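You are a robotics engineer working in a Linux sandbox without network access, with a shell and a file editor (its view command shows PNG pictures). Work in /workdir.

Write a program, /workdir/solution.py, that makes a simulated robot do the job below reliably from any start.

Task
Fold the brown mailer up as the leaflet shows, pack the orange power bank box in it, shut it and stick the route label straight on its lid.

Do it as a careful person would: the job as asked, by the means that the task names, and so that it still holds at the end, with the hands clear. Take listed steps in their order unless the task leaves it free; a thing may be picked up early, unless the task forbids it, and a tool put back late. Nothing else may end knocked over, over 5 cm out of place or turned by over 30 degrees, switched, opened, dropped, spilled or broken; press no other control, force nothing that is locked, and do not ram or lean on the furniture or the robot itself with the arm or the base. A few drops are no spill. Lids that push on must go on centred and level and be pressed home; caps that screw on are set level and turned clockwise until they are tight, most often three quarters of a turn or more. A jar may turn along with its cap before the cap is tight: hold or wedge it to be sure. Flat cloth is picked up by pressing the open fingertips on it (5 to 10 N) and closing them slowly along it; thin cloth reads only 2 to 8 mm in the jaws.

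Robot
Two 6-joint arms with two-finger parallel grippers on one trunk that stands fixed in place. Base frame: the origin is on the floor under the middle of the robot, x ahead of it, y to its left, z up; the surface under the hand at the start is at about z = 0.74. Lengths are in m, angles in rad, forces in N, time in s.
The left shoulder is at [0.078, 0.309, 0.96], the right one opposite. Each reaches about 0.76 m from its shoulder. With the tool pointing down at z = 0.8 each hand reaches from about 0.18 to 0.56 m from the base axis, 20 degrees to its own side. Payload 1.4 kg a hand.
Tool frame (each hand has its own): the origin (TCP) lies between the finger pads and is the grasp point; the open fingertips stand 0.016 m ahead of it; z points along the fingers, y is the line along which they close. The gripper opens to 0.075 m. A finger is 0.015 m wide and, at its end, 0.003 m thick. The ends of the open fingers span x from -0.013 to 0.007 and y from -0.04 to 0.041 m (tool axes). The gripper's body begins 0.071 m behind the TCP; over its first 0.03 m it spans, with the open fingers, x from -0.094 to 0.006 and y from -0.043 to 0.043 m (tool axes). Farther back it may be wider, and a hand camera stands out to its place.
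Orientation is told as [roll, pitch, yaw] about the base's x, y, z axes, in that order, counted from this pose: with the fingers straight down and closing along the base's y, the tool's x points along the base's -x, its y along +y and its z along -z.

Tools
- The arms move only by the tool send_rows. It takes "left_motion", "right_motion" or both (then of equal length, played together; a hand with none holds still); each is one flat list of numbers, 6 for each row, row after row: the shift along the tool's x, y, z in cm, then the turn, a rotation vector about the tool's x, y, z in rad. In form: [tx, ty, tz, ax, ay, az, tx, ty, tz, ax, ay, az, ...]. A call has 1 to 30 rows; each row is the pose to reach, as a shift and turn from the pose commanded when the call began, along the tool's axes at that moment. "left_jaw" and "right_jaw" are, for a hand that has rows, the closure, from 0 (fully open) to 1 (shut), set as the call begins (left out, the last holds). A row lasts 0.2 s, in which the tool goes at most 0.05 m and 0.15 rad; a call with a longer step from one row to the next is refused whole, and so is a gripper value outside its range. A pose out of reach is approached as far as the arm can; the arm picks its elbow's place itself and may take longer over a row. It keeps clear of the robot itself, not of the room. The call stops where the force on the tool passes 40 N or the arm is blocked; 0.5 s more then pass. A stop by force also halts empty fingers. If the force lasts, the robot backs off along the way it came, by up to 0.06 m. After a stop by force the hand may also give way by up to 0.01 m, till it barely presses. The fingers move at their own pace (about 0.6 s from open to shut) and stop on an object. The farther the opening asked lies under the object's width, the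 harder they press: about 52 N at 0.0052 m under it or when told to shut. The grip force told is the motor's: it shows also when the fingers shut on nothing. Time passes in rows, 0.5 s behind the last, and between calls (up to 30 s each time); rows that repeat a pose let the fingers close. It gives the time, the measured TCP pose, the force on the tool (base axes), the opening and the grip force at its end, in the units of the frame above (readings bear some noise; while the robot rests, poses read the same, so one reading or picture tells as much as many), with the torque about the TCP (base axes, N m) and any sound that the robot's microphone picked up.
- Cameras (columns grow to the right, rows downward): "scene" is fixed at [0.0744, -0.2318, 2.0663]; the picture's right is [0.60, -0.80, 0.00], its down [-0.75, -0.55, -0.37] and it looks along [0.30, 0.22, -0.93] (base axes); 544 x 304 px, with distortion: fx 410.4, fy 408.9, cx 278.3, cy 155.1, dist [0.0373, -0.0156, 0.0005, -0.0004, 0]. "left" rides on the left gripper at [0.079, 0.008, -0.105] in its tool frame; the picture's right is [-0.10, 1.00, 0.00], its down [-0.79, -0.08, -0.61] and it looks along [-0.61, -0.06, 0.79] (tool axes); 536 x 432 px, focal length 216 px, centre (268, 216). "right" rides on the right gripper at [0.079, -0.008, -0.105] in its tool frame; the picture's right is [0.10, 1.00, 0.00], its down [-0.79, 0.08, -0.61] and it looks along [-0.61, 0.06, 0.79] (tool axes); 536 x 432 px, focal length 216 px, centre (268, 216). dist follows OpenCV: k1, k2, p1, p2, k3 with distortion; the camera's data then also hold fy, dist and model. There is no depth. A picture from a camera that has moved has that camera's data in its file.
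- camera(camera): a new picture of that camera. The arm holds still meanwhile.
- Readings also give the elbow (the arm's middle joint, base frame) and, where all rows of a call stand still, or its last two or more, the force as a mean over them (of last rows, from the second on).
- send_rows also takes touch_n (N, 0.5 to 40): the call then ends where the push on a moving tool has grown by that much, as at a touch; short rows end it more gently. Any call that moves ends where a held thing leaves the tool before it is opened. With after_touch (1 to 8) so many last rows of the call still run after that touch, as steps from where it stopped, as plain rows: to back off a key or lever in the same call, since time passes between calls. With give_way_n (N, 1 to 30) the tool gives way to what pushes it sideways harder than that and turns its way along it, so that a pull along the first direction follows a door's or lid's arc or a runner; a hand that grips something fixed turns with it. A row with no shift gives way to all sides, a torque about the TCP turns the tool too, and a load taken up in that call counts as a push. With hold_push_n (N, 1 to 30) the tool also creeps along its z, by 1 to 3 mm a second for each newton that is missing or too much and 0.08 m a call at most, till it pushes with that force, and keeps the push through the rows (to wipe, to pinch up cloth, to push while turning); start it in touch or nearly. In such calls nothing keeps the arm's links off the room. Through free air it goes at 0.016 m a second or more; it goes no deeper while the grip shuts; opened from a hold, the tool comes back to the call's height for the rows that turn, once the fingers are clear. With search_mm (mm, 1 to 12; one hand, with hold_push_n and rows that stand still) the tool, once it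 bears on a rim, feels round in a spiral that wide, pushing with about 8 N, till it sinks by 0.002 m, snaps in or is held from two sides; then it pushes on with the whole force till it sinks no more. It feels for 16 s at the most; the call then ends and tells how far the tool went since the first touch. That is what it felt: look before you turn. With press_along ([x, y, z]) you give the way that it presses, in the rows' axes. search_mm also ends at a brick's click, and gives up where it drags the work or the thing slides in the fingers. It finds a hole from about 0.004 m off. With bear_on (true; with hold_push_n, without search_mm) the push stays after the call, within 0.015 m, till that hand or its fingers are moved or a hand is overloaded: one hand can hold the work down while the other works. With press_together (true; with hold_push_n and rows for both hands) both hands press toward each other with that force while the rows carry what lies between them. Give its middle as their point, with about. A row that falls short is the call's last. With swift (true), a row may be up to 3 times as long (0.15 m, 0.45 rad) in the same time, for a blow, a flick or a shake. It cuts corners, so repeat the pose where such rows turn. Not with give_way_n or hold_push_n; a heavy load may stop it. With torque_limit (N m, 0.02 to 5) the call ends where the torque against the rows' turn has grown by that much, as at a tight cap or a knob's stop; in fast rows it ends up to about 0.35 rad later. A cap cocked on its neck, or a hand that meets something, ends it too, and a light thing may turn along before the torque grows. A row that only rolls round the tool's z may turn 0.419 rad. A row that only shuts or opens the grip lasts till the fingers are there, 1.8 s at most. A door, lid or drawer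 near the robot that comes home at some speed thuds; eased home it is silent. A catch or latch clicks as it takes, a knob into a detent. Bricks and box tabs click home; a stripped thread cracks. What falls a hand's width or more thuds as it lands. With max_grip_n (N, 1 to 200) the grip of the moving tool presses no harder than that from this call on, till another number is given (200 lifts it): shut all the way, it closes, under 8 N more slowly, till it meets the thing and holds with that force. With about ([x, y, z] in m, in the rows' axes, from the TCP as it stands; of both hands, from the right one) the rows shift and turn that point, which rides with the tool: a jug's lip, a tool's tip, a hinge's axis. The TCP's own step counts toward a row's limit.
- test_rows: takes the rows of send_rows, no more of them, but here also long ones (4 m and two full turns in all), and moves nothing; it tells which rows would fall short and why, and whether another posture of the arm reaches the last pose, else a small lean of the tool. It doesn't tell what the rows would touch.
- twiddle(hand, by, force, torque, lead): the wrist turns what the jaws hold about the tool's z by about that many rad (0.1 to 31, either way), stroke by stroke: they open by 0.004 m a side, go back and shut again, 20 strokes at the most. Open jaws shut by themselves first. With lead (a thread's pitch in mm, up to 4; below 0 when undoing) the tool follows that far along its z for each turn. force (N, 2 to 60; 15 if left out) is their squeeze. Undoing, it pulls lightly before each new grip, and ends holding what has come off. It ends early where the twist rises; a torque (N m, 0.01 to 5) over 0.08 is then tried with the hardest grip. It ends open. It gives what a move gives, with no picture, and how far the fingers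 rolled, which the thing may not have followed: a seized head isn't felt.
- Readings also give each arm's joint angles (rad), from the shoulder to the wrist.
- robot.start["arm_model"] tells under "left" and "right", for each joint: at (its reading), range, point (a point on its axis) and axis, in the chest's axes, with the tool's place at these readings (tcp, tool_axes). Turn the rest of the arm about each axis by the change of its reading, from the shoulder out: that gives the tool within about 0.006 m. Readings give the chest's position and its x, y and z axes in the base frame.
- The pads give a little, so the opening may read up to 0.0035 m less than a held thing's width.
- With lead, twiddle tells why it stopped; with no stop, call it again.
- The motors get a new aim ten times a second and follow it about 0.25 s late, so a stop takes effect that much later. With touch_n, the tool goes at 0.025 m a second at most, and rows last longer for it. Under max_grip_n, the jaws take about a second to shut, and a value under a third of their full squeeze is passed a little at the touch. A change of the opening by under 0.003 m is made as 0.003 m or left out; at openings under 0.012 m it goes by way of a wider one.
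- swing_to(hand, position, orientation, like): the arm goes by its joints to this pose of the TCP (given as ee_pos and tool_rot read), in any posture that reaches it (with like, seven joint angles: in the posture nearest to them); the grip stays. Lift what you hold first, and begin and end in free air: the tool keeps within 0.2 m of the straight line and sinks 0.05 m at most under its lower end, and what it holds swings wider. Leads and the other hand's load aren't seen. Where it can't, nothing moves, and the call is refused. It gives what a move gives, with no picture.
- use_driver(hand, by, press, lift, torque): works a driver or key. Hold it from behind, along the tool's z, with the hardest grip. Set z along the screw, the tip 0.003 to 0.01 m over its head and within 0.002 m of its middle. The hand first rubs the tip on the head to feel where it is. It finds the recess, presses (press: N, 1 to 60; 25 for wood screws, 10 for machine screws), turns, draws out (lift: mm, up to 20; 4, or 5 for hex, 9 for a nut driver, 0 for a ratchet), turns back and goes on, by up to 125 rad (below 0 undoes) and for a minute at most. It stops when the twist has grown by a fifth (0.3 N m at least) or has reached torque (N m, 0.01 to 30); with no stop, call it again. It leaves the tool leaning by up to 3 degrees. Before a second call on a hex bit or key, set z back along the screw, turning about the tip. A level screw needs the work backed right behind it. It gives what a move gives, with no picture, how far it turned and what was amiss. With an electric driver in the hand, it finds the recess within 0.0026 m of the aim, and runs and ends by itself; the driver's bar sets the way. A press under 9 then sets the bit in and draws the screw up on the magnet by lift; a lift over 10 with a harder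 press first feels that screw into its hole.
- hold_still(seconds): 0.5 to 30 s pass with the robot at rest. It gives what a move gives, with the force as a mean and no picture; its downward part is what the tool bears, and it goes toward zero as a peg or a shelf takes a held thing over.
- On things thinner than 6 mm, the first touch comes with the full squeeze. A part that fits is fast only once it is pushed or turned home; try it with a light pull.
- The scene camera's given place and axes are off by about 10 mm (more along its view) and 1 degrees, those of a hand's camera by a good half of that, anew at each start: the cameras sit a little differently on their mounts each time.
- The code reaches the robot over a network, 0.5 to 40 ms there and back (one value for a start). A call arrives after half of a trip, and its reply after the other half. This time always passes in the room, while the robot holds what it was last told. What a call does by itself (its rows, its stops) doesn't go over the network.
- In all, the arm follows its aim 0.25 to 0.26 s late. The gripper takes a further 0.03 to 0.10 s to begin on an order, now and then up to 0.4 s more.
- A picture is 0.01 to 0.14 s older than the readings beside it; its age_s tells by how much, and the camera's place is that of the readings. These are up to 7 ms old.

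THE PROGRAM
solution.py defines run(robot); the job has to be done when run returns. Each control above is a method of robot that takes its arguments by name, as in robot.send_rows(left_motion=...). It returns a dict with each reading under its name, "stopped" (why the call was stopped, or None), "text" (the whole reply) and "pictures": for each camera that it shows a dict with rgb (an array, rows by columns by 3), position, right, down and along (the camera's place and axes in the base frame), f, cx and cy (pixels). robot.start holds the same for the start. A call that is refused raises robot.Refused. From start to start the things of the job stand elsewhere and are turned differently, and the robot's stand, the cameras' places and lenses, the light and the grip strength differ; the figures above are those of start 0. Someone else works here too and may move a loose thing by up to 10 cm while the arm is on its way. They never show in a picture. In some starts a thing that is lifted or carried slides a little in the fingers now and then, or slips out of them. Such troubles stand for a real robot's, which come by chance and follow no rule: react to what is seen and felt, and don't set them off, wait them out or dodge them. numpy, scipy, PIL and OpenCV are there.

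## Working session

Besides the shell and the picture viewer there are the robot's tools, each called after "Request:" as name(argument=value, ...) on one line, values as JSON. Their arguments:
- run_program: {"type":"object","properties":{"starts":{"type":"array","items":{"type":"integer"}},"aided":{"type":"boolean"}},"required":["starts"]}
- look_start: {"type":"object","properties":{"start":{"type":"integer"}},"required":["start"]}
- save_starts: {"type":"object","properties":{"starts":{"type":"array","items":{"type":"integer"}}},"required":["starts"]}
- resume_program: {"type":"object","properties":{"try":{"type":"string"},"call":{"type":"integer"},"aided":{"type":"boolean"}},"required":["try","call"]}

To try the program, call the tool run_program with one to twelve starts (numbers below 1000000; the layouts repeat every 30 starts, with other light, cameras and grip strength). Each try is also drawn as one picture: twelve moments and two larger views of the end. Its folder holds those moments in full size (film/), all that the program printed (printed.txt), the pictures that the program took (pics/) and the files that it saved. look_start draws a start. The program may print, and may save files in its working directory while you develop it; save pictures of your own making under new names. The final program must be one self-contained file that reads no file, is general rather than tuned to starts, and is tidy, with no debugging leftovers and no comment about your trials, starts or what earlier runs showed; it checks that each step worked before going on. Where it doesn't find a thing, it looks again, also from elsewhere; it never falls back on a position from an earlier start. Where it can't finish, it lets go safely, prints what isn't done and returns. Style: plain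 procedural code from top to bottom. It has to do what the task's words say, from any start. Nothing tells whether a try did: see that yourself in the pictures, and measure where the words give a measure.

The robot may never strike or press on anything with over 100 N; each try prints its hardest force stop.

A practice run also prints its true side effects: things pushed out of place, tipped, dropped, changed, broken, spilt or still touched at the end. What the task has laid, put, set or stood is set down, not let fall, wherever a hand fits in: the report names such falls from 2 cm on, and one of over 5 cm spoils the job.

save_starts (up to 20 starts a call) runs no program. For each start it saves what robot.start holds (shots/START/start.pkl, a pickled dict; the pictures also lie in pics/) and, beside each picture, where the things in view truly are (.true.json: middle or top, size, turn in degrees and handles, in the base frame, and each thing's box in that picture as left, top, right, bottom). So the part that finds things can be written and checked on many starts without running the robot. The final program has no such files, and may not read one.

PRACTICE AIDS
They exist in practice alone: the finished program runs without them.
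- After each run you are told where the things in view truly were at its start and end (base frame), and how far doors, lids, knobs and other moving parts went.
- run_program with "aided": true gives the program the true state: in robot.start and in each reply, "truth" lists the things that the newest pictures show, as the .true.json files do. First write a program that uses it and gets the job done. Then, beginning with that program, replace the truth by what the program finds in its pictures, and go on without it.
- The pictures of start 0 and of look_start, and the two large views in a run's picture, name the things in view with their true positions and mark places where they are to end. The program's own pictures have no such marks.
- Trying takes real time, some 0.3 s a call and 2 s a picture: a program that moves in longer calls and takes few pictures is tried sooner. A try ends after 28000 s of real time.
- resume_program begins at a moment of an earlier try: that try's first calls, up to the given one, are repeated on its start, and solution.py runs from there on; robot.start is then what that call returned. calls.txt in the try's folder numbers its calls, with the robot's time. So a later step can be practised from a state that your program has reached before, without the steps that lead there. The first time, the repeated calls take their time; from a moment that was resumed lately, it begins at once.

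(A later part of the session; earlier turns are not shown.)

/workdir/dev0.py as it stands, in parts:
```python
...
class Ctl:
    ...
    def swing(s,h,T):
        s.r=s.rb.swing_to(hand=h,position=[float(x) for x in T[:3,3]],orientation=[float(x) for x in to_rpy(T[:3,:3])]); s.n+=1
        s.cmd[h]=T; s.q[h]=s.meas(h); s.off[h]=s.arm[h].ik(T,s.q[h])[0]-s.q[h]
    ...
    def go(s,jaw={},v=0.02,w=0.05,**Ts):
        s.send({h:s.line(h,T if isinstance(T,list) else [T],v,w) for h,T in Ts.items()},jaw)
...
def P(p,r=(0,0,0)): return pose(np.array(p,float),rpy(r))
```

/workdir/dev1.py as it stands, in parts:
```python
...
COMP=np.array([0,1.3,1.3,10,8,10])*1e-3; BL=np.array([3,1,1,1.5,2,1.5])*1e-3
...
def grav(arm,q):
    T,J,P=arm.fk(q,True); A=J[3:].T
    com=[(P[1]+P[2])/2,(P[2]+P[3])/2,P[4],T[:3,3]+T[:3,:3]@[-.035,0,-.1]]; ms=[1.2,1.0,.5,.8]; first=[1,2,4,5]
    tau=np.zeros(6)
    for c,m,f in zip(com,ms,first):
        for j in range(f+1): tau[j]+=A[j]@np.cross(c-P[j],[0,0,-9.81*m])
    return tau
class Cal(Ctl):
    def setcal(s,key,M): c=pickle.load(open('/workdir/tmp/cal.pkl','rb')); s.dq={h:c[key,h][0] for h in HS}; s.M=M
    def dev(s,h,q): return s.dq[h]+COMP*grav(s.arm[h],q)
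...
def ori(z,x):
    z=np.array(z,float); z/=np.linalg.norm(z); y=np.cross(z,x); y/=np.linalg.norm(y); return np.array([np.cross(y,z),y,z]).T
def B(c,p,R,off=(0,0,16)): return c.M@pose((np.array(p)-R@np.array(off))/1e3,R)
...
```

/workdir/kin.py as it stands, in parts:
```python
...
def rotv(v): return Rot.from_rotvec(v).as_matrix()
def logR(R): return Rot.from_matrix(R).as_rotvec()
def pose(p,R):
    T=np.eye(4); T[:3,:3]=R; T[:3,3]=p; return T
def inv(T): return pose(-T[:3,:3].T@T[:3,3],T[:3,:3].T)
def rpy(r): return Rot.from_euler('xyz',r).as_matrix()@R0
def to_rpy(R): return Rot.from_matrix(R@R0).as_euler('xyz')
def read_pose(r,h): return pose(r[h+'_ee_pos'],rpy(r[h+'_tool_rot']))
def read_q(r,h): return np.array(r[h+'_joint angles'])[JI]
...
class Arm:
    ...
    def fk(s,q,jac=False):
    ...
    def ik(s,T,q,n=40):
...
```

```bash
cd /workdir; cat > an7.py <<'E'
import pickle,glob
from kin import *
D=[]
for f in sorted(glob.glob('runs/0*/log.pkl')):
    L=pickle.load(open(f,'rb'))
    if not isinstance(L,list) or L[0][0]!='start': continue
    arm={h:Arm(L[0][1],h) for h in ('left','right')}
    for e in L:
        if e[0]!='move' or len(e)!=5: continue
        _,n,q,off,r=e
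        if r['stopped'] or 'out of reach' in r['text']: break
        for h in arm:
            qm=arm[h].ik(read_pose(r,h),read_q(r,h))[0]; T,J,P=arm[h].fk(qm,True)
            if np.abs(off[h]).max()<1e-3: continue
            D.append((q[h]+off[h]-qm,J,np.r_[r[h+'_contact_force'],r[h+'_wrist_torque']],f,n))
for sl in (slice(0,3),slice(3,6)):
    A=np.vstack([(np.linalg.inv(J).T*e)[sl] for e,J,W,f,n in D]); b=np.concatenate([W[sl] for e,J,W,f,n in D])
    k=np.linalg.lstsq(A,b,rcond=None)[0]; print(k,(b-A@k).std(),b.std())
for e,J,W,f,n in D[-14:]: print(f,n,np.round(e*1e3),W,np.round(J.T@W,2))
E
python an7.py
```

```text
[-45.6544 -47.2217 -13.5366 -21.6408 -14.3562  -2.2025] 1.8117886942206338 5.199257300359997
[ 0.4771 -0.2483 -0.3898 -1.2199 -2.796  -3.0677] 0.06040965884050924 0.08678757450543471
runs/016_start17/log.pkl 4 [  5.  25. -21. -23. -25. -24.] [-5.8   3.    0.3   0.15  0.05  0.11] [ 0.28  0.94  2.39  1.67 -0.02  0.34]
runs/016_start17/log.pkl 4 [  0.  -0.   9. -22.   2.  10.] [ 0.3  -0.4   0.4   0.07  0.07  0.04] [-0.03 -0.05 -0.12  0.    0.01 -0.06]
runs/016_start17/log.pkl 5 [  8.  21. -18.  17. -23. -22.] [-6.4   4.9   0.8   0.03 -0.16  0.06] [-0.07  0.78  2.53  1.76  0.13  0.27]
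runs/016_start17/log.pkl 5 [  0.  -0.   9. -22.   2.  10.] [ 0.6  -0.6   0.7   0.03  0.11  0.09] [ 0.01 -0.15 -0.27 -0.05  0.08 -0.12]
runs/016_start17/log.pkl 6 [  12.  115.    5. -115.   23.   -8.] [-10.2   10.7   21.8    0.08  -0.04  -0.05] [-1.04 -7.1  -0.27  2.13  0.04  0.29]
runs/016_start17/log.pkl 6 [  0.   0.   8. -21.   2.  10.] [ 0.7  -0.6   0.5   0.04  0.05  0.06] [-0.01 -0.14 -0.3  -0.13  0.04 -0.09]
runs/016_start17/log.pkl 7 [  12.  113.    9. -116.   23.   -8.] [-9.7   9.2  21.8   0.12  0.08 -0.05] [-0.62 -7.25 -0.65  1.95 -0.14  0.32]
runs/016_start17/log.pkl 7 [ -3.  20. -11. -25. -21.  15.] [-8.2   0.6   0.9  -0.09  0.09  0.06] [ 0.73  1.06  2.76  2.   -0.03  0.02]
runs/016_start17/log.pkl 8 [  12.  112.   10. -117.   23.   -8.] [-11.     9.4   23.5   -0.07  -0.01  -0.11] [-0.25 -7.99 -0.84  1.94 -0.39  0.29]
runs/016_start17/log.pkl 8 [  7. -10.  16. -24. -27.  17.] [ 6.   -1.2  -0.7  -0.18  0.11  0.08] [-0.94 -0.72 -1.91 -1.25  0.48 -0.1 ]
runs/016_start17/log.pkl 9 [  12.  112.    8. -112.   23.   -9.] [-10.3    9.    22.1    0.12   0.09  -0.05] [-0.37 -7.32 -0.59  2.01 -0.24  0.34]
runs/016_start17/log.pkl 9 [  5. -37. -23.  21.  11.  12.] [ 0.3  -0.5  -4.5   0.09 -0.08  0.07] [-0.16  1.58  0.73 -0.28  0.31 -0.19]
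runs/016_start17/log.pkl 10 [  12.  111.   12. -115.   23.   -9.] [-8.7   9.1  22.    0.05  0.09 -0.1 ] [-0.82 -7.58 -1.09  1.68 -0.13  0.23]
runs/016_start17/log.pkl 10 [ -6.  30. -21.  25.  14. -13.] [-7.    1.8   0.8   0.04 -0.07 -0.05] [ 0.66  0.87  2.31  1.62 -0.21  0.11]
```

```bash
cd /workdir; cat > solution.py <<'E'
import sys; sys.path.insert(0,'/workdir')
from dev1 import *
def run(robot):
    c=Cal(robot); c.setcal('start17',np.eye(4))
    c.swing('left',P([0.3,0.3,0.9])); c.swing('right',P([0.35,-0.45,0.9]))
    out=[]
    for z,x in (((0,0,-1),(-1,0,0)),((.6,0,-1),(-1,0,0)),((.2,.7,-1),(-1,0,0)),((.7,.3,-1),(0,1,0))):
        RL=ori(z,x); RR=ori(np.array(z)*[1,-1,1],np.array(x)*[1,-1,1])
        A=lambda d,e=0:dict(left=B(c,(400+e,330,740+d),RL),right=B(c,(420+e,-400,740+d),RR))
        c.go(**A(40),jaw={'left':1,'right':1})
        for d in (0,-8,-14,-20,-26,-32,-26,-20,-14,-8):
            c.go(**A(d),v=.003); c.r=robot.hold_still(seconds=1.0); out.append((dict(c.q),dict(c.off),c.r))
        c.go(**A(40))
    pickle.dump((robot.start,out),open('k.pkl','wb'))
E
```

```text
(no output)
```

Request:
run_program(starts=[17])

```text
start 17: the program ran to its end; ended at 134 s after 90 calls; force stops 1, the hardest at 42 N; side effects: none; picture: runs/017_start17/film.png
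truly, at the start (base frame, m): brown mailer middle [0.425, -0.052, 0.741], turned -90.0 degrees; orange power bank box middle [0.545, 0.309, 0.755], turned -81.0 degrees; brown mailer inside top [0.429, -0.052, 0.743], turned -90.0 degrees; route label middle [0.71, -0.286, 0.815], turned -124.0 degrees; brown mailer right inner wall middle [0.424, -0.235, 0.741], turned to -0.0 degrees (shut 90.0, open 0.0); brown mailer right wall top middle [0.424, -0.203, 0.741], turned to -0.0 degrees (shut 90.0, open 0.0); brown mailer left inner wall middle [0.425, 0.131, 0.741], turned to -0.0 degrees (shut 90.0, open 0.0); brown mailer right front ear middle [0.345, -0.159, 0.741], turned to -0.0 degrees (shut 90.0, open 0.0); brown mailer right outer wall middle [0.424, -0.17, 0.741], turned to -0.0 degrees (shut 90.0, open 0.0); brown mailer left wall top middle [0.425, 0.099, 0.741], turned to -0.0 degrees (shut 90.0, open 0.0)
truly, at the end (base frame, m): brown mailer middle [0.425, -0.052, 0.741], turned -90.0 degrees; orange power bank box middle [0.545, 0.309, 0.755], turned -81.0 degrees; brown mailer inside top [0.429, -0.052, 0.743], turned -90.0 degrees; route label middle [0.71, -0.286, 0.815], turned -124.0 degrees; brown mailer right inner wall middle [0.424, -0.235, 0.741], turned to -0.0 degrees (shut 90.0, open 0.0); brown mailer right wall top middle [0.424, -0.203, 0.741], turned to -0.0 degrees (shut 90.0, open 0.0); brown mailer left inner wall middle [0.425, 0.131, 0.741], turned to -0.0 degrees (shut 90.0, open 0.0); brown mailer right outer wall middle [0.424, -0.17, 0.741], turned to -0.0 degrees (shut 90.0, open 0.0); brown mailer left wall top middle [0.425, 0.099, 0.741], turned to -0.0 degrees (shut 90.0, open 0.0); brown mailer right back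 ear middle [0.504, -0.16, 0.741], turned to 0.0 degrees (shut 90.0, open 0.0); brown mailer right front ear middle [0.345, -0.159, 0.741], turned to -0.0 degrees (shut 90.0, open 0.0); brown mailer left outer wall middle [0.425, 0.066, 0.741], turned to -0.0 degrees (shut 90.0, open 0.0); brown mailer left front ear middle [0.346, 0.056, 0.741], turned to -0.0 degrees (shut 90.0, open 0.0); brown mailer left back ear middle [0.505, 0.055, 0.741], turned to 0.0 degrees (shut 90.0, open 0.0); brown mailer right lid wing middle [0.585, -0.151, 0.741], turned to 0.0 degrees (shut 90.0, open 0.0); label feeder middle [0.748, -0.312, 0.777], turned -124.0 degrees
truly, parts that move: brown mailer right inner wall turns from 90 (shut) to 0 (open) degrees: -0 at the start, -0 to -0 on the way, -0 at the end; brown mailer right wall top turns from 90 (shut) to 0 (open) degrees: -0 at the start, -0 to -0 on the way, -0 at the end; brown mailer left inner wall turns from 90 (shut) to 0 (open) degrees: -0 at the start, -0 to -0 on the way, -0 at the end; brown mailer right front ear turns from 90 (shut) to 0 (open) degrees: -0 at the start, -0 to -0 on the way, -0 at the end; brown mailer right outer wall turns from 90 (shut) to 0 (open) degrees: -0 at the start, -0 to -0 on the way, -0 at the end; brown mailer left wall top turns from 90 (shut) to 0 (open) degrees: -0 at the start, -0 to -0 on the way, -0 at the end; brown mailer left front ear turns from 90 (shut) to 0 (open) degrees: -0 at the start, -0 to -0 on the way, -0 at the end; brown mailer left outer wall turns from 90 (shut) to 0 (open) degrees: -0 at the start, -0 to -0 on the way, -0 at the end
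STOPPED 20 stopped in row 2 (left hand): the force on the tool passed its limit at 42 N (the readings are from after the stop); the commanded pose is now the measured one
```

```bash
cd /workdir; cat > an7.py <<'E'
import pickle,glob
from kin import *
st,out=pickle.load(open('runs/017_start17/k.pkl','rb'))
for h in ('left','right'):
    arm=Arm(st,h)
    for i,(q,off,r) in enumerate(out):
        qm=arm.ik(read_pose(r,h),read_q(r,h))[0]; T,J,P=arm.fk(qm,True)
        F=np.array(r[h+'_contact_force']); M=np.array(r[h+'_wrist_torque']); tip=T[:3,3]+T[:3,2]*.016
        tau=J.T@np.r_[F,np.cross(T[:3,2]*.016,F)]
        if i%10 in(0,1,3,5,6,8): print(h[0],i,np.round(tip*1e3),np.round((q[h]+off[h]-qm)*1e3),F,M,np.round(tau,2))
E
python an7.py
```

```text
l 0 [395. 335. 741.] [ -5.  27.   5. -15. -20. -11.] [-0.4 -0.8  2.2] [0.11 0.11 0.08] [ 0.25 -0.59 -0.11  0.24 -0.13  0.04]
l 1 [395. 335. 740.] [ -5.  44.  10. -37. -20. -11.] [-2.7 -0.9  9. ] [ 0.12 -0.06  0.04] [ 0.21 -2.24 -0.11  1.18 -0.08  0.05]
l 3 [395. 335. 740.] [ -5.  74.  14. -70. -18. -10.] [-3.1 -1.6 15.8] [ 0.09 -0.05  0.05] [ 0.43 -4.29 -0.87  1.66 -0.18  0.09]
l 5 [395. 334. 739.] [  -7.  101.   22. -109.  -19.  -10.] [-5.3 -0.6 22.3] [ 0.04 -0.1   0.03] [ 0.02 -5.89 -0.89  2.55  0.06  0.06]
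l 6 [395. 335. 740.] [ -5.  37.  22. -50. -19. -10.] [ 0.6 -0.7  9.8] [0.11 0.04 0.07] [ 0.26 -3.22 -1.59  0.39 -0.1   0.04]
l 8 [396. 335. 740.] [ -3.   5. -16. -17. -17.  -8.] [-4. -1.  1.] [0.08 0.15 0.1 ] [ 0.2   0.58  1.55  1.09 -0.11  0.06]
l 10 [396. 334. 738.] [ -7.  35.  12. -41. -20. -12.] [-2.5 -2.1 11.9] [0.07 0.12 0.08] [ 0.62 -3.17 -1.25 -0.32 -0.39  0.09]
l 11 [396. 334. 737.] [ -7.  68.  12. -68. -19. -12.] [-8.7 -2.4 22.6] [0.07 0.13 0.03] [ 0.51 -5.19 -0.63  0.28 -0.38  0.11]
l 13 [394. 334. 734.] [  -5.  109.    7. -107.  -15.  -11.] [-15.2  -1.9  37. ] [0.05 0.05 0.02] [ 0.12 -8.22 -0.5   0.67 -0.26  0.1 ]
l 15 [397. 336. 738.] [  -3.  171.  -23. -172.  -20.  -12.] [-10.7  -0.6   9.9] [ 0.1  -0.14 -0.03] [-0.18 -0.78  2.86  1.78  0.05  0.04]
l 16 [406. 336. 743.] [  -4.  101.   -1. -110.  -19.  -12.] [ 1.9  0.9 -4.9] [ 0.01 -0.1   0.03] [-0.24  1.17  0.18 -0.05  0.15 -0.04]
l 18 [404. 335. 756.] [  -6.  100.    3. -118.  -20.  -12.] [-0.6 -0.8 -6.1] [ 0.03 -0.11  0.03] [ 0.25  2.13  1.74  0.71 -0.11  0.04]
l 20 [398. 332. 772.] [   5.   99.   36. -126.   10.   -6.] [-0.4  1.2  3.2] [-0.08  0.12 -0.05] [-0.42 -0.85 -0.2   0.28  0.49 -0.12]
l 21 [398. 332. 765.] [   5.  107.   30. -128.   10.   -6.] [0.3 1.1 3. ] [-0.1   0.22 -0.01] [-0.36 -0.92 -0.43  0.12  0.48 -0.12]
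l 23 [402. 331. 754.] [   4.  105.   -0. -127.    9.   -5.] [-5.4  2.   2.5] [-0.07  0.15  0.02] [-0.85  0.41  1.98  1.38  0.38 -0.12]
l 25 [404. 331. 744.] [   3.  113.   -0. -127.    8.   -5.] [-4.9  0.8  4.4] [-0.13  0.    0.01] [-0.43 -0.29  1.46  1.29  0.42 -0.13]
l 26 [396. 333. 746.] [  4.  52.  26. -87.   7.  -5.] [ 3.9 -1.4 -3.2] [-0.11 -0.06 -0.05] [ 0.6   0.08 -1.29 -1.07 -0.41  0.12]
l 28 [393. 333. 757.] [  3.  46.  29. -93.   7.  -8.] [ 3.   0.4 -3.4] [-0.1  -0.02 -0.07] [-0.03  0.44 -0.72 -0.8  -0.19  0.06]
l 30 [409. 332. 768.] [  -8.  171.   -9. -170.  -34.  -15.] [-2.1 -1.6  3.2] [0.05 0.1  0.12] [ 0.49 -0.68  0.08 -0.01  0.07 -0.  ]
l 31 [408. 333. 759.] [  -9.  173.   -9. -183.  -36.  -17.] [-3.7 -0.3  3.9] [0.1  0.06 0.06] [-0.02 -0.51  0.79  0.29  0.38  0.05]
l 33 [407. 334. 746.] [  -6.  172.  -17. -174.  -36.  -17.] [-2.8  0.6  4.1] [0.06 0.09 0.08] [-0.3  -0.67  0.53  0.13  0.53  0.01]
l 35 [407. 334. 738.] [  -5.  197.  -29. -184.  -36.  -16.] [-7.9 -2.1 13.3] [-0.18  0.12 -0.07] [ 0.46 -2.54  0.96  0.01  1.04 -0.02]
l 36 [402. 335. 740.] [  -5.  135.   -1. -125.  -34.  -11.] [ 2.3 -1.5 -6.4] [ 0.04 -0.14  0.07] [ 0.59  1.4  -0.05  0.17 -0.88  0.06]
l 38 [404. 335. 754.] [  -4.  136.    8. -130.  -34.  -11.] [ 2.6 -2.  -5.9] [ 0.06 -0.16  0.05] [ 0.78  1.21 -0.2   0.04 -0.92  0.04]
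r 0 [ 421. -399.  741.] [  5.  26.  10. -15.  12.   9.] [ 0.1 -0.4  2. ] [0.04 0.1  0.02] [-0.13 -0.75 -0.4   0.04  0.09 -0.02]
r 1 [ 421. -399.  739.] [  4.  38.  15. -33.  10.   8.] [-1.2 -0.5  8.5] [0.09 0.05 0.01] [-0.3  -2.78 -0.96  0.63  0.24 -0.03]
r 3 [ 421. -398.  738.] [  3.  66.  17. -64.  10.   8.] [-2.   1.4 13.3] [0.09 0.   0.02] [ 0.31 -4.2  -1.24  1.15 -0.    0.06]
r 5 [ 421. -399.  738.] [  4.  91.  22. -95.   8.   9.] [-4.9  2.1 18.7] [ 0.07 -0.03 -0.04] [ 0.27 -5.45 -0.91  2.15  0.07  0.09]
r 6 [ 421. -399.  739.] [  3.  29. -14. -39.   6.   7.] [-6.3  1.3  5. ] [ 0.1  -0.07  0.07] [-0.15 -0.35  1.77  1.86  0.1   0.06]
r 8 [ 422. -399.  740.] [  2.   1. -15. -10.   6.   5.] [-2.4  0.4  0.1] [0.03 0.04 0.06] [-0.09  0.5   0.96  0.63  0.03  0.02]
r 10 [ 420. -402.  741.] [ -2.  30.  16. -37.  -9.  -6.] [-2.3  1.   9.6] [-0.03  0.17 -0.03] [ 0.13 -2.84 -1.08 -0.24 -0.23  0.05]
r 11 [ 420. -402.  741.] [  0.  57.  18. -65.  -6.  -4.] [-5.6  1.8 17.1] [ 0.03  0.21 -0.04] [ 0.08 -4.75 -1.27 -0.09 -0.34  0.09]
r 13 [ 420. -400.  740.] [   2.   98.   16. -100.    7.   -5.] [-11.4   3.1  29.7] [-0.02  0.23 -0.01] [-0.03 -7.9  -1.46  0.21 -0.57  0.17]
r 15 [ 429. -404.  745.] [   4.  142.    1. -147.    8.   -6.] [-4.6  1.   3.2] [0.02 0.06 0.02] [-0.11 -0.15  1.33  0.82 -0.02  0.05]
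r 16 [ 431. -405.  749.] [  5.  80.   9. -96.   8.  -7.] [ 0.1  0.4 -5. ] [-0.02 -0.12 -0.01] [0.16 1.83 1.23 0.48 0.02 0.02]
r 18 [ 430. -404.  760.] [   3.   76.   14. -101.    7.   -7.] [-0.3 -0.7 -5.2] [-0.03 -0.09  0.  ] [-0.29  1.9   1.33  0.5   0.24 -0.03]
r 20 [ 426. -400.  776.] [  11.  116.   37. -120.   19.   11.] [-0.7 -0.9  2.7] [0.04 0.12 0.02] [-0.4  -0.8  -0.22  0.16  0.43 -0.1 ]
r 21 [ 427. -400.  769.] [  11.  118.   35. -121.   19.   10.] [ 0.9 -0.6  2.6] [0.05 0.18 0.05] [-0.13 -1.07 -0.83 -0.2   0.35 -0.09]
r 23 [ 434. -400.  757.] [  10.  110.   14. -117.   14.    6.] [-4.4 -1.8  3. ] [0.06 0.14 0.05] [-1.11 -0.15  1.25  0.99  0.67 -0.14]
r 25 [ 437. -400.  748.] [  10.  121.    8. -110.   15.    8.] [-2.8 -0.9  4. ] [0.05 0.12 0.05] [-0.62 -0.82  0.44  0.61  0.61 -0.14]
r 26 [ 424. -400.  748.] [ 10.  68.  20. -68.  15.   8.] [ 5.4 -0.3 -4.1] [ 0.04 -0.06  0.  ] [ 0.43  0.26 -1.53 -1.22 -0.48  0.09]
r 28 [ 422. -400.  759.] [  9.  62.  23. -73.  14.   7.] [ 5.5 -0.4 -4.1] [ 0.04 -0.11  0.02] [ 0.4   0.29 -1.52 -1.25 -0.47  0.09]
r 30 [ 429. -402.  774.] [  -1.  178.  -14. -163.   -9.  -14.] [-3.8  0.5  4.3] [ 0.01  0.1  -0.08] [-0.2  -0.81  0.57  0.11  0.41  0.02]
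r 31 [ 429. -402.  767.] [  -0.  180.  -19. -158.   -8.  -12.] [-3.1  1.3  3.8] [-0.03  0.12 -0.08] [ 0.16 -0.73  0.46  0.05  0.2   0.01]
r 33 [ 429. -402.  755.] [   1.  187.  -25. -163.   -8.  -12.] [-3.3  1.3  4.6] [-0.04  0.14 -0.08] [ 0.14 -0.94  0.44 -0.02  0.26 -0.  ]
r 35 [ 430. -403.  742.] [   1.  185.  -30. -156.   -7.  -12.] [-3.3  1.   5.1] [-0.02  0.1  -0.06] [ 0.03 -1.08  0.4  -0.1   0.34 -0.01]
r 36 [ 424. -402.  747.] [   1.  142.    1. -126.   -9.  -12.] [ 2.3  0.8 -4.7] [-0.03 -0.11 -0.04] [ 0.53  1.17  0.02  0.24 -0.56  0.04]
r 38 [ 425. -402.  760.] [   1.  142.   10. -133.   -8.  -11.] [ 3.6 -0.3 -6.8] [-0.03 -0.11 -0.06] [ 0.26  1.66 -0.02  0.28 -0.59  0.04]
```

```bash
cd /workdir; cat > an7.py <<'E'
import pickle,glob
from dev1 import *
st,out=pickle.load(open('runs/017_start17/k.pkl','rb')); cal=pickle.load(open('tmp/cal.pkl','rb'))
for h in ('left','right'):
    arm=Arm(st,h)
    for seg in (range(1,6),range(10,15)):
        E=[];Ta=[]
        for i in seg:
            q,off,r=out[i]
            qm=arm.ik(read_pose(r,h),read_q(r,h))[0]; T,J,P=arm.fk(qm+cal['start17',h][0]+COMP*grav(arm,qm),True)
            F=np.array(r[h+'_contact_force']); tau=J.T@np.r_[F,np.cross(T[:3,2]*.016,F)]
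            E.append(q[h]+off[h]-qm); Ta.append(tau)
        E=np.array(E);Ta=np.array(Ta)
        print(h,[round(-np.polyfit(E[:,j],Ta[:,j],1)[0],1) for j in (1,3)],np.round(E[:,[1,2,3]].T*1e3),np.round(Ta[:,[1,2,3]].T,2))
print(cal)
E
python an7.py
```

```text
left [np.float64(63.6), np.float64(19.4)] [[  44.   59.   74.   87.  101.]
 [  10.   12.   14.   19.   22.]
 [ -37.  -54.  -70.  -90. -109.]] [[-2.28 -3.74 -4.36 -5.28 -5.98]
 [-0.18 -0.97 -0.99 -0.79 -1.05]
 [ 1.09  1.18  1.5   2.19  2.34]]
left [np.float64(-9.7), np.float64(6.6)] [[  35.   68.   91.  109.  147.]
 [  12.   12.    8.    7.    7.]
 [ -41.  -68.  -84. -107. -133.]] [[-3.2  -5.27 -7.62 -8.34 -1.03]
 [-1.34 -0.81 -1.25 -0.79  0.16]
 [-0.44  0.06 -0.01  0.3   0.18]]
right [np.float64(54.7), np.float64(21.4)] [[ 38.  51.  66.  80.  91.]
 [ 15.  17.  17.  18.  22.]
 [-33. -49. -64. -78. -95.]] [[-2.78 -3.41 -4.2  -5.48 -5.46]
 [-0.96 -1.06 -1.25 -2.03 -0.92]
 [ 0.62  0.88  1.13  1.1   2.12]]
right [np.float64(-4.4), np.float64(3.3)] [[  30.   57.   78.   98.  129.]
 [  16.   18.   17.   16.   15.]
 [ -37.  -65.  -82. -100. -130.]] [[-2.84 -4.74 -6.24 -7.88 -1.19]
 [-1.09 -1.28 -1.34 -1.48 -0.27]
 [-0.25 -0.09  0.07  0.19  0.  ]]
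{('start17', 'left'): (array([ 0.0065, -0.0307,  0.0266, -0.0524,  0.012 ,  0.0681]), array([[-0.1228, -0.7825, -0.6104,  0.0846],
       [ 0.9924, -0.0986, -0.0732,  0.0076],
       [-0.0029, -0.6147,  0.7887, -0.1092],
       [ 0.    ,  0.    ,  0.    ,  1.    ]])), ('start17', 'right'): (array([ 0.0001, -0.0152,  0.0019, -0.0104,  0.0034,  0.0069]), array([[ 0.1159, -0.7828, -0.6113,  0.0827],
       [ 0.9932,  0.0959,  0.0656, -0.0093],
       [ 0.0072, -0.6148,  0.7886, -0.0996],
       [ 0.    ,  0.    ,  0.    ,  1.    ]])), ('start22', 'left'): (array([ 0.012 , -0.0054, -0.0052,  0.0058,  0.0391, -0.049 ]), array([[-0.1206, -0.7831, -0.6101,  0.0748],
       [ 0.9927, -0.0905, -0.08  ,  0.0104],
       [ 0.0074, -0.6153,  0.7883, -0.1062],
       [ 0.    ,  0.    ,  0.    ,  1.    ]])), ('start22', 'right'): (array([ 0.0108, -0.0179, -0.0021, -0.0667, -0.0276, -0.044 ]), array([[ 0.1151, -0.7767, -0.6193,  0.0671],
       [ 0.9933,  0.0937,  0.0671, -0.0045],
       [ 0.006 , -0.6228,  0.7823, -0.0964],
       [ 0.    ,  0.    ,  0.    ,  1.    ]]))}
```

```bash
cd /workdir
cat > dev2.py <<'E'
import pickle,time
from kin import *
HS=['left','right']
KP=np.array([80,80,80,15,15,15.])
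FR=np.array([9,24,18,21,20,17])*1e-3; BIAS=np.array([0,4,4,0,0,0])*1e-3
COMP=np.array([0,1.3,1.3,10,8,10])*1e-3; BL=np.array([3,1,1,1.5,2,1.5])*1e-3
def grav(arm,q):
    T,J,P=arm.fk(q,True); A=J[3:].T
    com=[(P[1]+P[2])/2,(P[2]+P[3])/2,P[4],T[:3,3]+T[:3,:3]@[-.035,0,-.1]]; ms=[1.2,1.0,.5,.8]; first=[1,2,4,5]
    tau=np.zeros(6)
    for c,m,f in zip(com,ms,first):
        for j in range(f+1): tau[j]+=A[j]@np.cross(c-P[j],[0,0,-9.81*m])
    return tau
def ori(z,x):
    z=np.array(z,float); z/=np.linalg.norm(z); y=np.cross(z,x); y/=np.linalg.norm(y); return np.array([np.cross(y,z),y,z]).T
def rot(ax,deg): v=np.zeros(3); v['xyz'.index(ax)]=np.radians(deg); return rotv(v)
TIP=(0,0,16)
def W(p,R,F=(0,0,0),off=TIP): return (np.array(p,float),R,np.array(F,float),np.array(off,float))
class C:
    def __init__(s,robot,key=None,start=None):
        s.rb=robot; st=start or robot.start; s.r=robot.start; s.log=[('start',st)]; s.n=0; s.truth={}
        s.arm={h:Arm(st,h) for h in HS}; s.M=np.eye(4)
        s.dq={h:np.zeros(6) for h in HS}
        if key: c=pickle.load(open('/workdir/tmp/cal.pkl','rb')); s.dq={h:c[key,h][0] for h in HS}
        s.q={};s.aim={};s.off={};s.cmd={};s.F={}
        for h in HS: s.sync(h)
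        s.take(s.r)
    def take(s,r):
        for t in r.get('truth',[]): s.truth[t['name']]=t
    def meas(s,h): return s.arm[h].ik(read_pose(s.r,h),read_q(s.r,h))[0]
    def dev(s,h,q): return s.dq[h]+COMP*grav(s.arm[h],q)
    def sync(s,h,T=None):
        m=s.meas(h); s.q[h]=m+s.dev(h,m); s.aim[h]=m; s.F[h]=np.zeros(3)
        s.cmd[h]=s.arm[h].fk(m) if T is None else T; s.off[h]=s.arm[h].ik(s.cmd[h],m)[0]-m
    def swing(s,h,T):
        s.r=s.rb.swing_to(hand=h,position=[float(x) for x in T[:3,3]],orientation=[float(x) for x in to_rpy(T[:3,:3])]); s.n+=1; s.sync(h,T); s.take(s.r)
    def go(s,jaw={},v=20,w=4,n=1,kw={},**ws):
        ws={h:(x if isinstance(x,list) else [x]) for h,x in ws.items()}; m=max(map(len,ws.values()))
        path={h:[] for h in ws}; Rm=s.M[:3,:3]
        for i in range(m):
            seg={}; steps=n
            for h,x in ws.items():
                p,R,F,off=x[min(i,len(x)-1)]; off=off/1e3; T0=s.arm[h].fk(s.q[h]); p0=T0[:3,3]+T0[:3,:3]@off
                d=s.M[:3,3]+Rm@p/1e3-p0; rv=logR(Rm@R@T0[:3,:3].T); dF=Rm@F-s.F[h]
                seg[h]=(p0,d,T0[:3,:3],rv,s.F[h],dF,off)
                steps=max(steps,int(np.ceil(max(np.linalg.norm(d)*1e3/v,np.degrees(np.linalg.norm(rv))/w,np.linalg.norm(dF)/4)-1e-3)))
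            for h,(p0,d,R0_,rv,F0,dF,off) in seg.items():
                for k in range(1,steps+1):
                    t=k/steps; R=rotv(rv*t)@R0_; q,e=s.arm[h].ik(pose(p0+d*t-R@off,R),s.q[h])
                    if e>1e-3: s.save(); raise ValueError(f'unreachable {h} wp{i} {p0+d*t} {q} {e}')
                    F=F0+dF*t; J=s.arm[h].fk(q,True)[1]; tau=J.T@np.r_[F,np.cross(R@off,F)]
                    s.q[h]=q; s.F[h]=F; path[h].append(q-s.dev(h,q)+tau*(1/KP+COMP))
        s.send(path,jaw,**kw)
    def send(s,paths,jaw={},**kw):
        n=max(len(p) for p in paths.values())
        for k0 in range(0,n,30):
            a=dict(kw)
            for h,p in paths.items():
                rows=[]
                for q in p[k0:k0+30]:
                    dq=q-s.aim[h]; s.off[h]=np.where(np.abs(dq)>3e-4,np.sign(dq)*(FR+BL)-BIAS,s.off[h]); s.aim[h]=q
                    T=s.arm[h].fk(q+s.off[h]); D=inv(s.cmd[h])@T; rows+=list(D[:3,3]*100)+list(logR(D[:3,:3]))
                a[h+'_motion']=[float(x) for x in rows]; s.cmd[h]=T
                if h in jaw: a[h+'_jaw']=jaw[h]
            s.r=s.rb.send_rows(**a); s.n+=1; s.take(s.r)
            s.log.append(('move',s.n,dict(s.aim),dict(s.off),s.r))
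            if s.r['stopped']: s.save(); raise ValueError(s.r['stopped'])
            if 'out of reach' in s.r['text']: s.save(); raise ValueError([l for l in s.r['text'].split('\n') if 'out of reach' in l])
    def jaw(s,kw={},**j): s.send({h:[s.aim[h]] for h in j},j,**kw)
    def wait(s,t): s.r=s.rb.hold_still(seconds=t); s.n+=1; s.take(s.r)
    def pic(s,c):
        r=s.rb.camera(camera=c); s.n+=1; s.log.append(('pic',s.n,c,r,s.r,dict(s.off))); s.take(r); return r
    def save(s): pickle.dump(s.log,open('log.pkl','wb'))
    def tool(s,h):
        q=s.meas(h); e=s.aim[h]+s.off[h]-q
        return inv(s.M)@s.arm[h].fk(q+s.dev(h,q)-BL*np.sign(e)-COMP*KP*(e-np.clip(e,-FR,FR)))
    def tip(s,h,off=TIP): T=s.tool(h); return T[:3,3]*1e3+T[:3,:3]@off
    def ang(s): return {t['name'][13:]:t['now'] for t in s.r['truth'] if abs(t.get('now',0))>1.5}
    def frame(s):
        t=s.truth['brown mailer']; s.M=pose([*t['centre'][:2],.74],rot('z',t['yaw']))
    def show(s,tag,h='right',off=TIP):
        t=s.truth['brown mailer']; p=(inv(s.M)@[*t['centre'],1])[:3]*1e3
        print(s.n,tag,np.round(s.tip(h,off)).astype(int),np.round(s.M[:3,:3].T@s.r[h+'_contact_force']).astype(int),' '.join(''.join(w[0] for w in k.split())+f'={v:.0f}' for k,v in s.ang().items()),np.round(p).astype(int),t['yaw'],t['tilt'],*[l for l in s.r['text'].split('\n') if 'sound' in l or 'heard' in l],flush=True)
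def P(p,r=(0,0,0)): return pose(np.array(p,float),rpy(r))
E
cat > solution.py <<'E'
import sys; sys.path.insert(0,'/workdir')
from dev2 import *
def run(robot):
    c=C(robot,'start17')
    c.swing('left',P([0.3,0.3,0.9])); c.swing('right',P([0.35,-0.45,0.9])); c.pic('scene'); c.frame()
    RL=ori((.5,.1,-1),(-1,0,0))
    c.go(left=W((-60,10,50),RL),jaw={'left':1})
    c.go(left=[W((-60,10,10),RL),W((-60,10,2),RL),W((-60,10,2),RL,(0,0,-20))],v=5); c.show('hold','left'); c.frame()
    def chain():
        a=c.ang(); o,t,i=[np.radians(a.get('right '+n,0)) for n in ('outer wall','wall top','inner wall')]; u=lambda a:np.array([np.cos(a),np.sin(a)])
        return np.array([88.2,1.5])+59*u(o)+6.8*u(o+t)+57*u(o+t+i),u(o+t+i),np.degrees(o+t+i)
    off=np.array((0,-38,16.)); R=ori((-.4,0,-1),(0,-1,0)); A=lambda x,z,fx=0,fz=0: W((x,18,z),R,(fx,0,fz),off); show=lambda t:c.show(t,off=off)
    c.go(right=A(230,30),jaw={'right':0}); c.go(right=[A(224,8),A(222,0,0,-2),A(211,0,0,-2),A(211,0,-7,-1)],v=4); show('push')
    c.go(right=[A(208,20,-7,0),A(200,35,-7,-1),A(187,50,-6,-3),A(170,60,-4,-3)],v=5); show('up')
    p,u,a=chain()
    c.go(right=[A(p[0]+10,p[1]+5),A(p[0]+60,p[1]+15)],v=8); show('rel'); c.pic('left')
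    p,u,a=chain()
    if p[1]>10:
        R=ori((-.8,0,-1),(0,-1,0)); off[1]=0
        c.go(right=A(240,50),jaw={'right':1}); c.go(right=[A(235,8),A(215,1),A(140+10,1)],v=8); show('in')
        Ar=lambda a,r: A(88+r*np.cos(np.radians(a)),1+r*np.sin(np.radians(a)))
        c.go(right=[Ar(5,58),Ar(20,48)],v=5); show('20')
        a=20
        for top,hold in ((40,0),(60,0),(90,0),(90,10),(120,0),(140,0)):
            c.go(right=[Ar(b,45) for b in np.linspace(a,top,8)],v=8); show(f'top{top}')
            if hold: c.wait(hold); show('held')
            if top in (90,140) and not hold: c.pic('left')
            a=max(0,top*.4-25); c.go(right=[Ar(b,45) for b in np.linspace(top,a,8)],v=8); show('  rel')
            if top in (90,140): c.wait(8); show('  wait')
    c.save()
E
```

```text
(no output)
```

Request:
run_program(starts=[17], aided=true)

```text
start 17: the program crashed; ended at 2 s after 4 calls; force stops 0; side effects: none; picture: runs/018_start17/film.png
truly, at the start (base frame, m): brown mailer middle [0.425, -0.052, 0.741], turned -90.0 degrees; orange power bank box middle [0.545, 0.309, 0.755], turned -81.0 degrees; brown mailer inside top [0.429, -0.052, 0.743], turned -90.0 degrees; route label middle [0.71, -0.286, 0.815], turned -124.0 degrees; brown mailer right inner wall middle [0.424, -0.235, 0.741], turned to -0.0 degrees (shut 90.0, open 0.0); brown mailer right wall top middle [0.424, -0.203, 0.741], turned to -0.0 degrees (shut 90.0, open 0.0); brown mailer left inner wall middle [0.425, 0.131, 0.741], turned to -0.0 degrees (shut 90.0, open 0.0); brown mailer right front ear middle [0.345, -0.159, 0.741], turned to -0.0 degrees (shut 90.0, open 0.0); brown mailer right outer wall middle [0.424, -0.17, 0.741], turned to -0.0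 degrees (shut 90.0, open 0.0); brown mailer left wall top middle [0.425, 0.099, 0.741], turned to -0.0 degrees (shut 90.0, open 0.0)
truly, at the end (base frame, m): brown mailer middle [0.425, -0.052, 0.741], turned -90.0 degrees; orange power bank box middle [0.545, 0.309, 0.755], turned -81.0 degrees; brown mailer inside top [0.429, -0.052, 0.743], turned -90.0 degrees; route label middle [0.71, -0.286, 0.815], turned -124.0 degrees; brown mailer left inner wall middle [0.425, 0.131, 0.741], turned to -0.0 degrees (shut 90.0, open 0.0); brown mailer right inner wall middle [0.424, -0.235, 0.741], turned to -0.0 degrees (shut 90.0, open 0.0); brown mailer left wall top middle [0.425, 0.099, 0.741], turned to -0.0 degrees (shut 90.0, open 0.0); brown mailer left front ear middle [0.346, 0.056, 0.741], turned to -0.0 degrees (shut 90.0, open 0.0); brown mailer right wall top middle [0.424, -0.203, 0.741], turned to -0.0 degrees (shut 90.0, open 0.0); brown mailer left outer wall middle [0.425, 0.066, 0.741], turned to -0.0 degrees (shut 90.0, open 0.0); brown mailer right outer wall middle [0.424, -0.17, 0.741], turned to -0.0 degrees (shut 90.0, open 0.0); brown mailer right front ear middle [0.345, -0.159, 0.741], turned to -0.0 degrees (shut 90.0, open 0.0); brown mailer left back ear middle [0.505, 0.055, 0.741], turned to 0.0 degrees (shut 90.0, open 0.0); brown mailer right back ear middle [0.504, -0.16, 0.741], turned to 0.0 degrees (shut 90.0, open 0.0); brown mailer front wall middle [0.344, -0.052, 0.741], turned to -0.0 degrees (shut 90.0, open 0.0); brown mailer right lid wing middle [0.585, -0.151, 0.741], turned to 0.0 degrees (shut 90.0, open 0.0)
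truly, parts that move: brown mailer right inner wall turns from 90 (shut) to 0 (open) degrees: -0 at the start, -0 to -0 on the way, -0 at the end; brown mailer right wall top turns from 90 (shut) to 0 (open) degrees: -0 at the start, -0 to -0 on the way, -0 at the end; brown mailer left inner wall turns from 90 (shut) to 0 (open) degrees: -0 at the start, -0 to -0 on the way, -0 at the end; brown mailer right front ear turns from 90 (shut) to 0 (open) degrees: -0 at the start, -0 to -0 on the way, -0 at the end; brown mailer right outer wall turns from 90 (shut) to 0 (open) degrees: -0 at the start, -0 to -0 on the way, -0 at the end; brown mailer left wall top turns from 90 (shut) to 0 (open) degrees: -0 at the start, -0 to -0 on the way, -0 at the end; brown mailer left front ear turns from 90 (shut) to 0 (open) degrees: -0 at the start, -0 to -0 on the way, -0 at the end; brown mailer left outer wall turns from 90 (shut) to 0 (open) degrees: -0 at the start, -0 to -0 on the way, -0 at the end
Traceback (most recent call last):
  File "solution.py", line 7, in run
    c.go(left=W((-60,10,50),RL),jaw={'left':1})
    ~~~~^^^^^^^^^^^^^^^^^^^^^^^^^^^^^^^^^^^^^^^
  File "/workdir/dev2.py", line 53, in go
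    s.send(path,jaw,**kw)
    ~~~~~~^^^^^^^^^^^^^^^
  File "/workdir/dev2.py", line 65, in send
    s.r=s.rb.send_rows(**a); s.n+=1; s.take(s.r)
        ~~~~~~~~~~~~~~^^^^^
Refused: row 1 steps farther than a row can; nothing moved
```

```bash
cd /workdir; python - <<'E'
s=open('dev2.py').read()
a=s.index("    def send(s"); b=s.index("            s.r=s.rb.send_rows")
s=s[:a]+'''    def send(s,paths,jaw={},**kw):
        Ts={h:[s.cmd[h]] for h in paths}
        for k in range(len(next(iter(paths.values())))):
            D={}
            for h,p in paths.items():
                dq=p[k]-s.aim[h]; s.off[h]=np.where(np.abs(dq)>3e-4,np.sign(dq)*(FR+BL)-BIAS,s.off[h]); s.aim[h]=p[k]
                T=inv(Ts[h][-1])@s.arm[h].fk(p[k]+s.off[h]); D[h]=(Ts[h][-1],T[:3,3],logR(T[:3,:3]))
            m=1+int(max(max(np.linalg.norm(d)/.048,np.linalg.norm(r)/.145) for _,d,r in D.values()))
            for h,(T,d,r) in D.items(): Ts[h]+=[T@pose(d*j/m,rotv(r*j/m)) for j in range(1,m+1)]
        for k0 in range(1,len(Ts[h]),30):
            a=dict(kw)
            for h in paths:
                Ds=[inv(s.cmd[h])@T for T in Ts[h][k0:k0+30]]; s.cmd[h]=Ts[h][k0:k0+30][-1]
                a[h+'_motion']=[float(x) for D in Ds for x in (*D[:3,3]*100,*logR(D[:3,:3]))]
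                if h in jaw: a[h+'_jaw']=jaw[h]
'''+s[b:]
open('dev2.py','w').write(s)
E
```

```text
(no output)
```

Request:
run_program(starts=[17], aided=true)

```text
start 17: the program ran to its end; ended at 26 s after 10 calls; force stops 0; side effects: post box is still touched; picture: runs/019_start17/film.png
truly, at the start (base frame, m): brown mailer middle [0.425, -0.052, 0.741], turned -90.0 degrees; orange power bank box middle [0.545, 0.309, 0.755], turned -81.0 degrees; brown mailer inside top [0.429, -0.052, 0.743], turned -90.0 degrees; route label middle [0.71, -0.286, 0.815], turned -124.0 degrees; brown mailer right inner wall middle [0.424, -0.235, 0.741], turned to -0.0 degrees (shut 90.0, open 0.0); brown mailer right wall top middle [0.424, -0.203, 0.741], turned to -0.0 degrees (shut 90.0, open 0.0); brown mailer left inner wall middle [0.425, 0.131, 0.741], turned to -0.0 degrees (shut 90.0, open 0.0); brown mailer right front ear middle [0.345, -0.159, 0.741], turned to -0.0 degrees (shut 90.0, open 0.0); brown mailer right outer wall middle [0.424, -0.17, 0.741], turned to -0.0 degrees (shut 90.0, open 0.0); brown mailer left wall top middle [0.425, 0.099, 0.741], turned to -0.0 degrees (shut 90.0, open 0.0)
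truly, at the end (base frame, m): brown mailer middle [0.425, -0.052, 0.741], turned -90.0 degrees; orange power bank box middle [0.545, 0.309, 0.755], turned -81.0 degrees; brown mailer inside top [0.429, -0.052, 0.743], turned -90.0 degrees; route label middle [0.71, -0.286, 0.815], turned -124.0 degrees; brown mailer left outer wall middle [0.425, 0.066, 0.741], turned to 0.0 degrees (shut 90.0, open 0.0); brown mailer right inner wall middle [0.424, -0.235, 0.742], turned to -0.0 degrees (shut 90.0, open 0.0); brown mailer left wall top middle [0.425, 0.099, 0.742], turned to -0.0 degrees (shut 90.0, open 0.0); brown mailer left back ear middle [0.505, 0.055, 0.742], turned to 0.0 degrees (shut 90.0, open 0.0); brown mailer left front ear middle [0.346, 0.056, 0.742], turned to 0.0 degrees (shut 90.0, open 0.0); brown mailer back wall middle [0.506, -0.053, 0.742], turned to 0.0 degrees (shut 90.0, open 0.0); brown mailer right wall top middle [0.424, -0.203, 0.742], turned to -0.0 degrees (shut 90.0, open 0.0); brown mailer front wall middle [0.344, -0.052, 0.742], turned to 0.0 degrees (shut 90.0, open 0.0); brown mailer left inner wall middle [0.426, 0.131, 0.742], turned to -0.0 degrees (shut 90.0, open 0.0); brown mailer right outer wall middle [0.424, -0.17, 0.742], turned to 0.0 degrees (shut 90.0, open 0.0); brown mailer right back ear middle [0.504, -0.16, 0.742], turned to 0.0 degrees (shut 90.0, open 0.0); brown mailer left lid wing middle [0.586, 0.046, 0.742], turned to 0.0 degrees (shut 90.0, open 0.0)
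truly, parts that move: brown mailer right inner wall turns from 90 (shut) to 0 (open) degrees: -0 at the start, -0 to -0 on the way, -0 at the end; brown mailer right wall top turns from 90 (shut) to 0 (open) degrees: -0 at the start, -0 to -0 on the way, -0 at the end; brown mailer left inner wall turns from 90 (shut) to 0 (open) degrees: -0 at the start, -0 to -0 on the way, -0 at the end; brown mailer right front ear turns from 90 (shut) to 0 (open) degrees: -0 at the start, -0 to -0 on the way, 0 at the end; brown mailer right outer wall turns from 90 (shut) to 0 (open) degrees: -0 at the start, -0 to -0 on the way, 0 at the end; brown mailer left wall top turns from 90 (shut) to 0 (open) degrees: -0 at the start, -0 to -0 on the way, -0 at the end; brown mailer left front ear turns from 90 (shut) to 0 (open) degrees: -0 at the start, -0 to -0 on the way, 0 at the end; brown mailer left outer wall turns from 90 (shut) to 0 (open) degrees: -0 at the start, -0 to -0 on the way, 0 at the end
5 hold [-57   9   8] [ 0  1 26]  [0 0 1] -90.0 0
7 push [177  15   7] [ 0 -2 -2]  [0 0 1] -90.0 0
8 up [153  14  51] [ 1  0 -4]  [0 0 1] -90.0 0
9 rel [273  20  19] [-2 -9  1]  [0 0 1] -90.0 0
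```

```bash
cd /workdir; python - <<'E'
s=open('solution.py').read()
s=s.replace("c.go(right=[A(224,8),A(222,0,0,-2),A(211,0,0,-2),A(211,0,-7,-1)],v=4); show('push')","c.go(right=[A(224,8),A(222,0,0,-3)],v=4); show('down'); c.go(right=[A(196,0,0,-3)],v=4); show('p1'); c.go(right=A(211,0,-7,-3),v=4); show('push')")
open('solution.py','w').write(s)
E
```

```text
(no output)
```

Request:
run_program(starts=[17], aided=true)

```text
start 17: the program ran to its end; ended at 108 s after 33 calls; force stops 0; side effects: post box is still touched; picture: runs/020_start17/film.png
truly, at the start (base frame, m): brown mailer middle [0.425, -0.052, 0.741], turned -90.0 degrees; orange power bank box middle [0.545, 0.309, 0.755], turned -81.0 degrees; brown mailer inside top [0.429, -0.052, 0.743], turned -90.0 degrees; route label middle [0.71, -0.286, 0.815], turned -124.0 degrees; brown mailer right inner wall middle [0.424, -0.235, 0.741], turned to -0.0 degrees (shut 90.0, open 0.0); brown mailer right wall top middle [0.424, -0.203, 0.741], turned to -0.0 degrees (shut 90.0, open 0.0); brown mailer left inner wall middle [0.425, 0.131, 0.741], turned to -0.0 degrees (shut 90.0, open 0.0); brown mailer right front ear middle [0.345, -0.159, 0.741], turned to -0.0 degrees (shut 90.0, open 0.0); brown mailer right outer wall middle [0.424, -0.17, 0.741], turned to -0.0 degrees (shut 90.0, open 0.0); brown mailer left wall top middle [0.425, 0.099, 0.741], turned to -0.0 degrees (shut 90.0, open 0.0)
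truly, at the end (base frame, m): brown mailer middle [0.425, -0.052, 0.741], turned -90.0 degrees; orange power bank box middle [0.545, 0.309, 0.755], turned -81.0 degrees; brown mailer inside top [0.429, -0.052, 0.743], turned -90.0 degrees; route label middle [0.71, -0.286, 0.815], turned -124.0 degrees; brown mailer right wall top middle [0.425, -0.163, 0.8], turned to 6.8 degrees (shut 90.0, open 0.0); brown mailer right outer wall middle [0.425, -0.151, 0.769], turned to 68.5 degrees (shut 90.0, open 0.0); brown mailer left outer wall middle [0.426, 0.066, 0.741], turned to 0.0 degrees (shut 90.0, open 0.0); brown mailer right inner wall middle [0.425, -0.161, 0.832], turned to 20.8 degrees (shut 90.0, open 0.0); brown mailer right back ear middle [0.504, -0.16, 0.742], turned to -0.0 degrees (shut 90.0, open 0.0); brown mailer left wall top middle [0.426, 0.099, 0.742], turned to -0.0 degrees (shut 90.0, open 0.0); brown mailer left back ear middle [0.505, 0.055, 0.741], turned to 0.0 degrees (shut 90.0, open 0.0); brown mailer left front ear middle [0.346, 0.056, 0.741], turned to 0.0 degrees (shut 90.0, open 0.0); brown mailer back wall middle [0.506, -0.053, 0.741], turned to 0.0 degrees (shut 90.0, open 0.0); brown mailer front wall middle [0.344, -0.052, 0.741], turned to 0.0 degrees (shut 90.0, open 0.0); brown mailer right front ear middle [0.345, -0.159, 0.742], turned to -0.0 degrees (shut 90.0, open 0.0); brown mailer left inner wall middle [0.426, 0.131, 0.742], turned to -0.0 degrees (shut 90.0, open 0.0)
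truly, parts that move: brown mailer right inner wall turns from 90 (shut) to 0 (open) degrees: -0 at the start, -0 to 43.2 on the way, 20.8 at the end; brown mailer right wall top turns from 90 (shut) to 0 (open) degrees: -0 at the start, -0 to 17.5 on the way, 6.8 at the end; brown mailer left inner wall turns from 90 (shut) to 0 (open) degrees: -0 at the start, -0 to -0 on the way, -0 at the end; brown mailer right front ear turns from 90 (shut) to 0 (open) degrees: -0 at the start, -0 to -0 on the way, -0 at the end; brown mailer right outer wall turns from 90 (shut) to 0 (open) degrees: -0 at the start, -0 to 135.8 on the way, 68.5 at the end; brown mailer left wall top turns from 90 (shut) to 0 (open) degrees: -0 at the start, -0 to -0 on the way, -0 at the end; brown mailer left front ear turns from 90 (shut) to 0 (open) degrees: -0 at the start, -0 to -0 on the way, 0 at the end; brown mailer left outer wall turns from 90 (shut) to 0 (open) degrees: -0 at the start, -0 to -0 on the way, 0 at the end
5 hold [-58   9   7] [-1  1 27]  [0 0 1] -90.0 0
7 down [223  15   0] [1 2 7]  [0 0 1] -90.0 0
8 p1 [222  14   0] [5 6 1]  [0 0 1] -90.0 0
9 push [212  19  -1] [ 4 -4  3]  [0 0 1] -90.0 0
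10 up [158  16  58] [ 1  0 -3] rwt=4 riw=19 [0 0 1] -90.0 0
11 rel [270  21  40] [-3 -9  0] riw=19 rwt=4 [0 0 1] -90.0 0
14 in [152  18   0] [ 3  7 -3] rwt=17 riw=43 row=8 [0 0 1] -90.0 0
15 20 [148  18   7] [ 8  6 -3] rwt=18 riw=39 row=15 [0 0 1] -90.0 0
16 top40 [138  18  27] [7 7 0] rwt=11 riw=26 row=35 [0 0 1] -90.0 0
17   rel [136  20   6] [ 0 -7  4] rwt=12 row=28 riw=32 [0 0 1] -90.0 0
18 top60 [116  19  31] [ 2  8 -4] rwt=7 row=56 riw=21 [0 0 1] -90.0 0
19   rel [139  24   8] [ 0 -7  4] rwt=10 row=30 riw=29 [0 0 1] -90.0 0
20 top90 [97 16 36] [ 3  9 -3] rwt=7 row=81 riw=21 [0 0 1] -90.0 0
22   rel [134  21  14] [-1 -7  3] rwt=7 row=38 riw=21 [0 0 1] -90.0 0
23   wait [134  22  14] [-2 -8  2] rwt=7 row=38 riw=21 [0 0 1] -90.0 0
24 top90 [95 16 38] [ 4  8 -3] rwt=7 row=83 riw=21 [0 0 1] -90.0 0
25 held [95 16 38] [ 3  7 -2] rwt=7 row=83 riw=21 [0 0 1] -90.0 0
26   rel [131  22  13] [-2 -6  3] rwt=7 row=47 riw=21 [0 0 1] -90.0 0
27   wait [132  23  12] [-1 -6  3] rwt=7 row=47 riw=21 [0 0 1] -90.0 0
28 top120 [75 13 33] [3 0 2] row=115 rwt=7 riw=21 [0 0 1] -90.0 0
29   rel [130  20  23] [-1 -8  2] rwt=7 row=56 riw=21 [0 0 1] -90.0 0
30 top140 [59 18 31] [2 1 4] row=136 rwt=7 riw=21 [0 0 1] -90.0 0
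32   rel [128  20  28] [-2 -6  2] rwt=7 row=68 riw=21 [0 0 1] -90.0 0
33   wait [128  22  27] [-1 -7  1] rwt=7 row=68 riw=21 [0 0 1] -90.0 0
```

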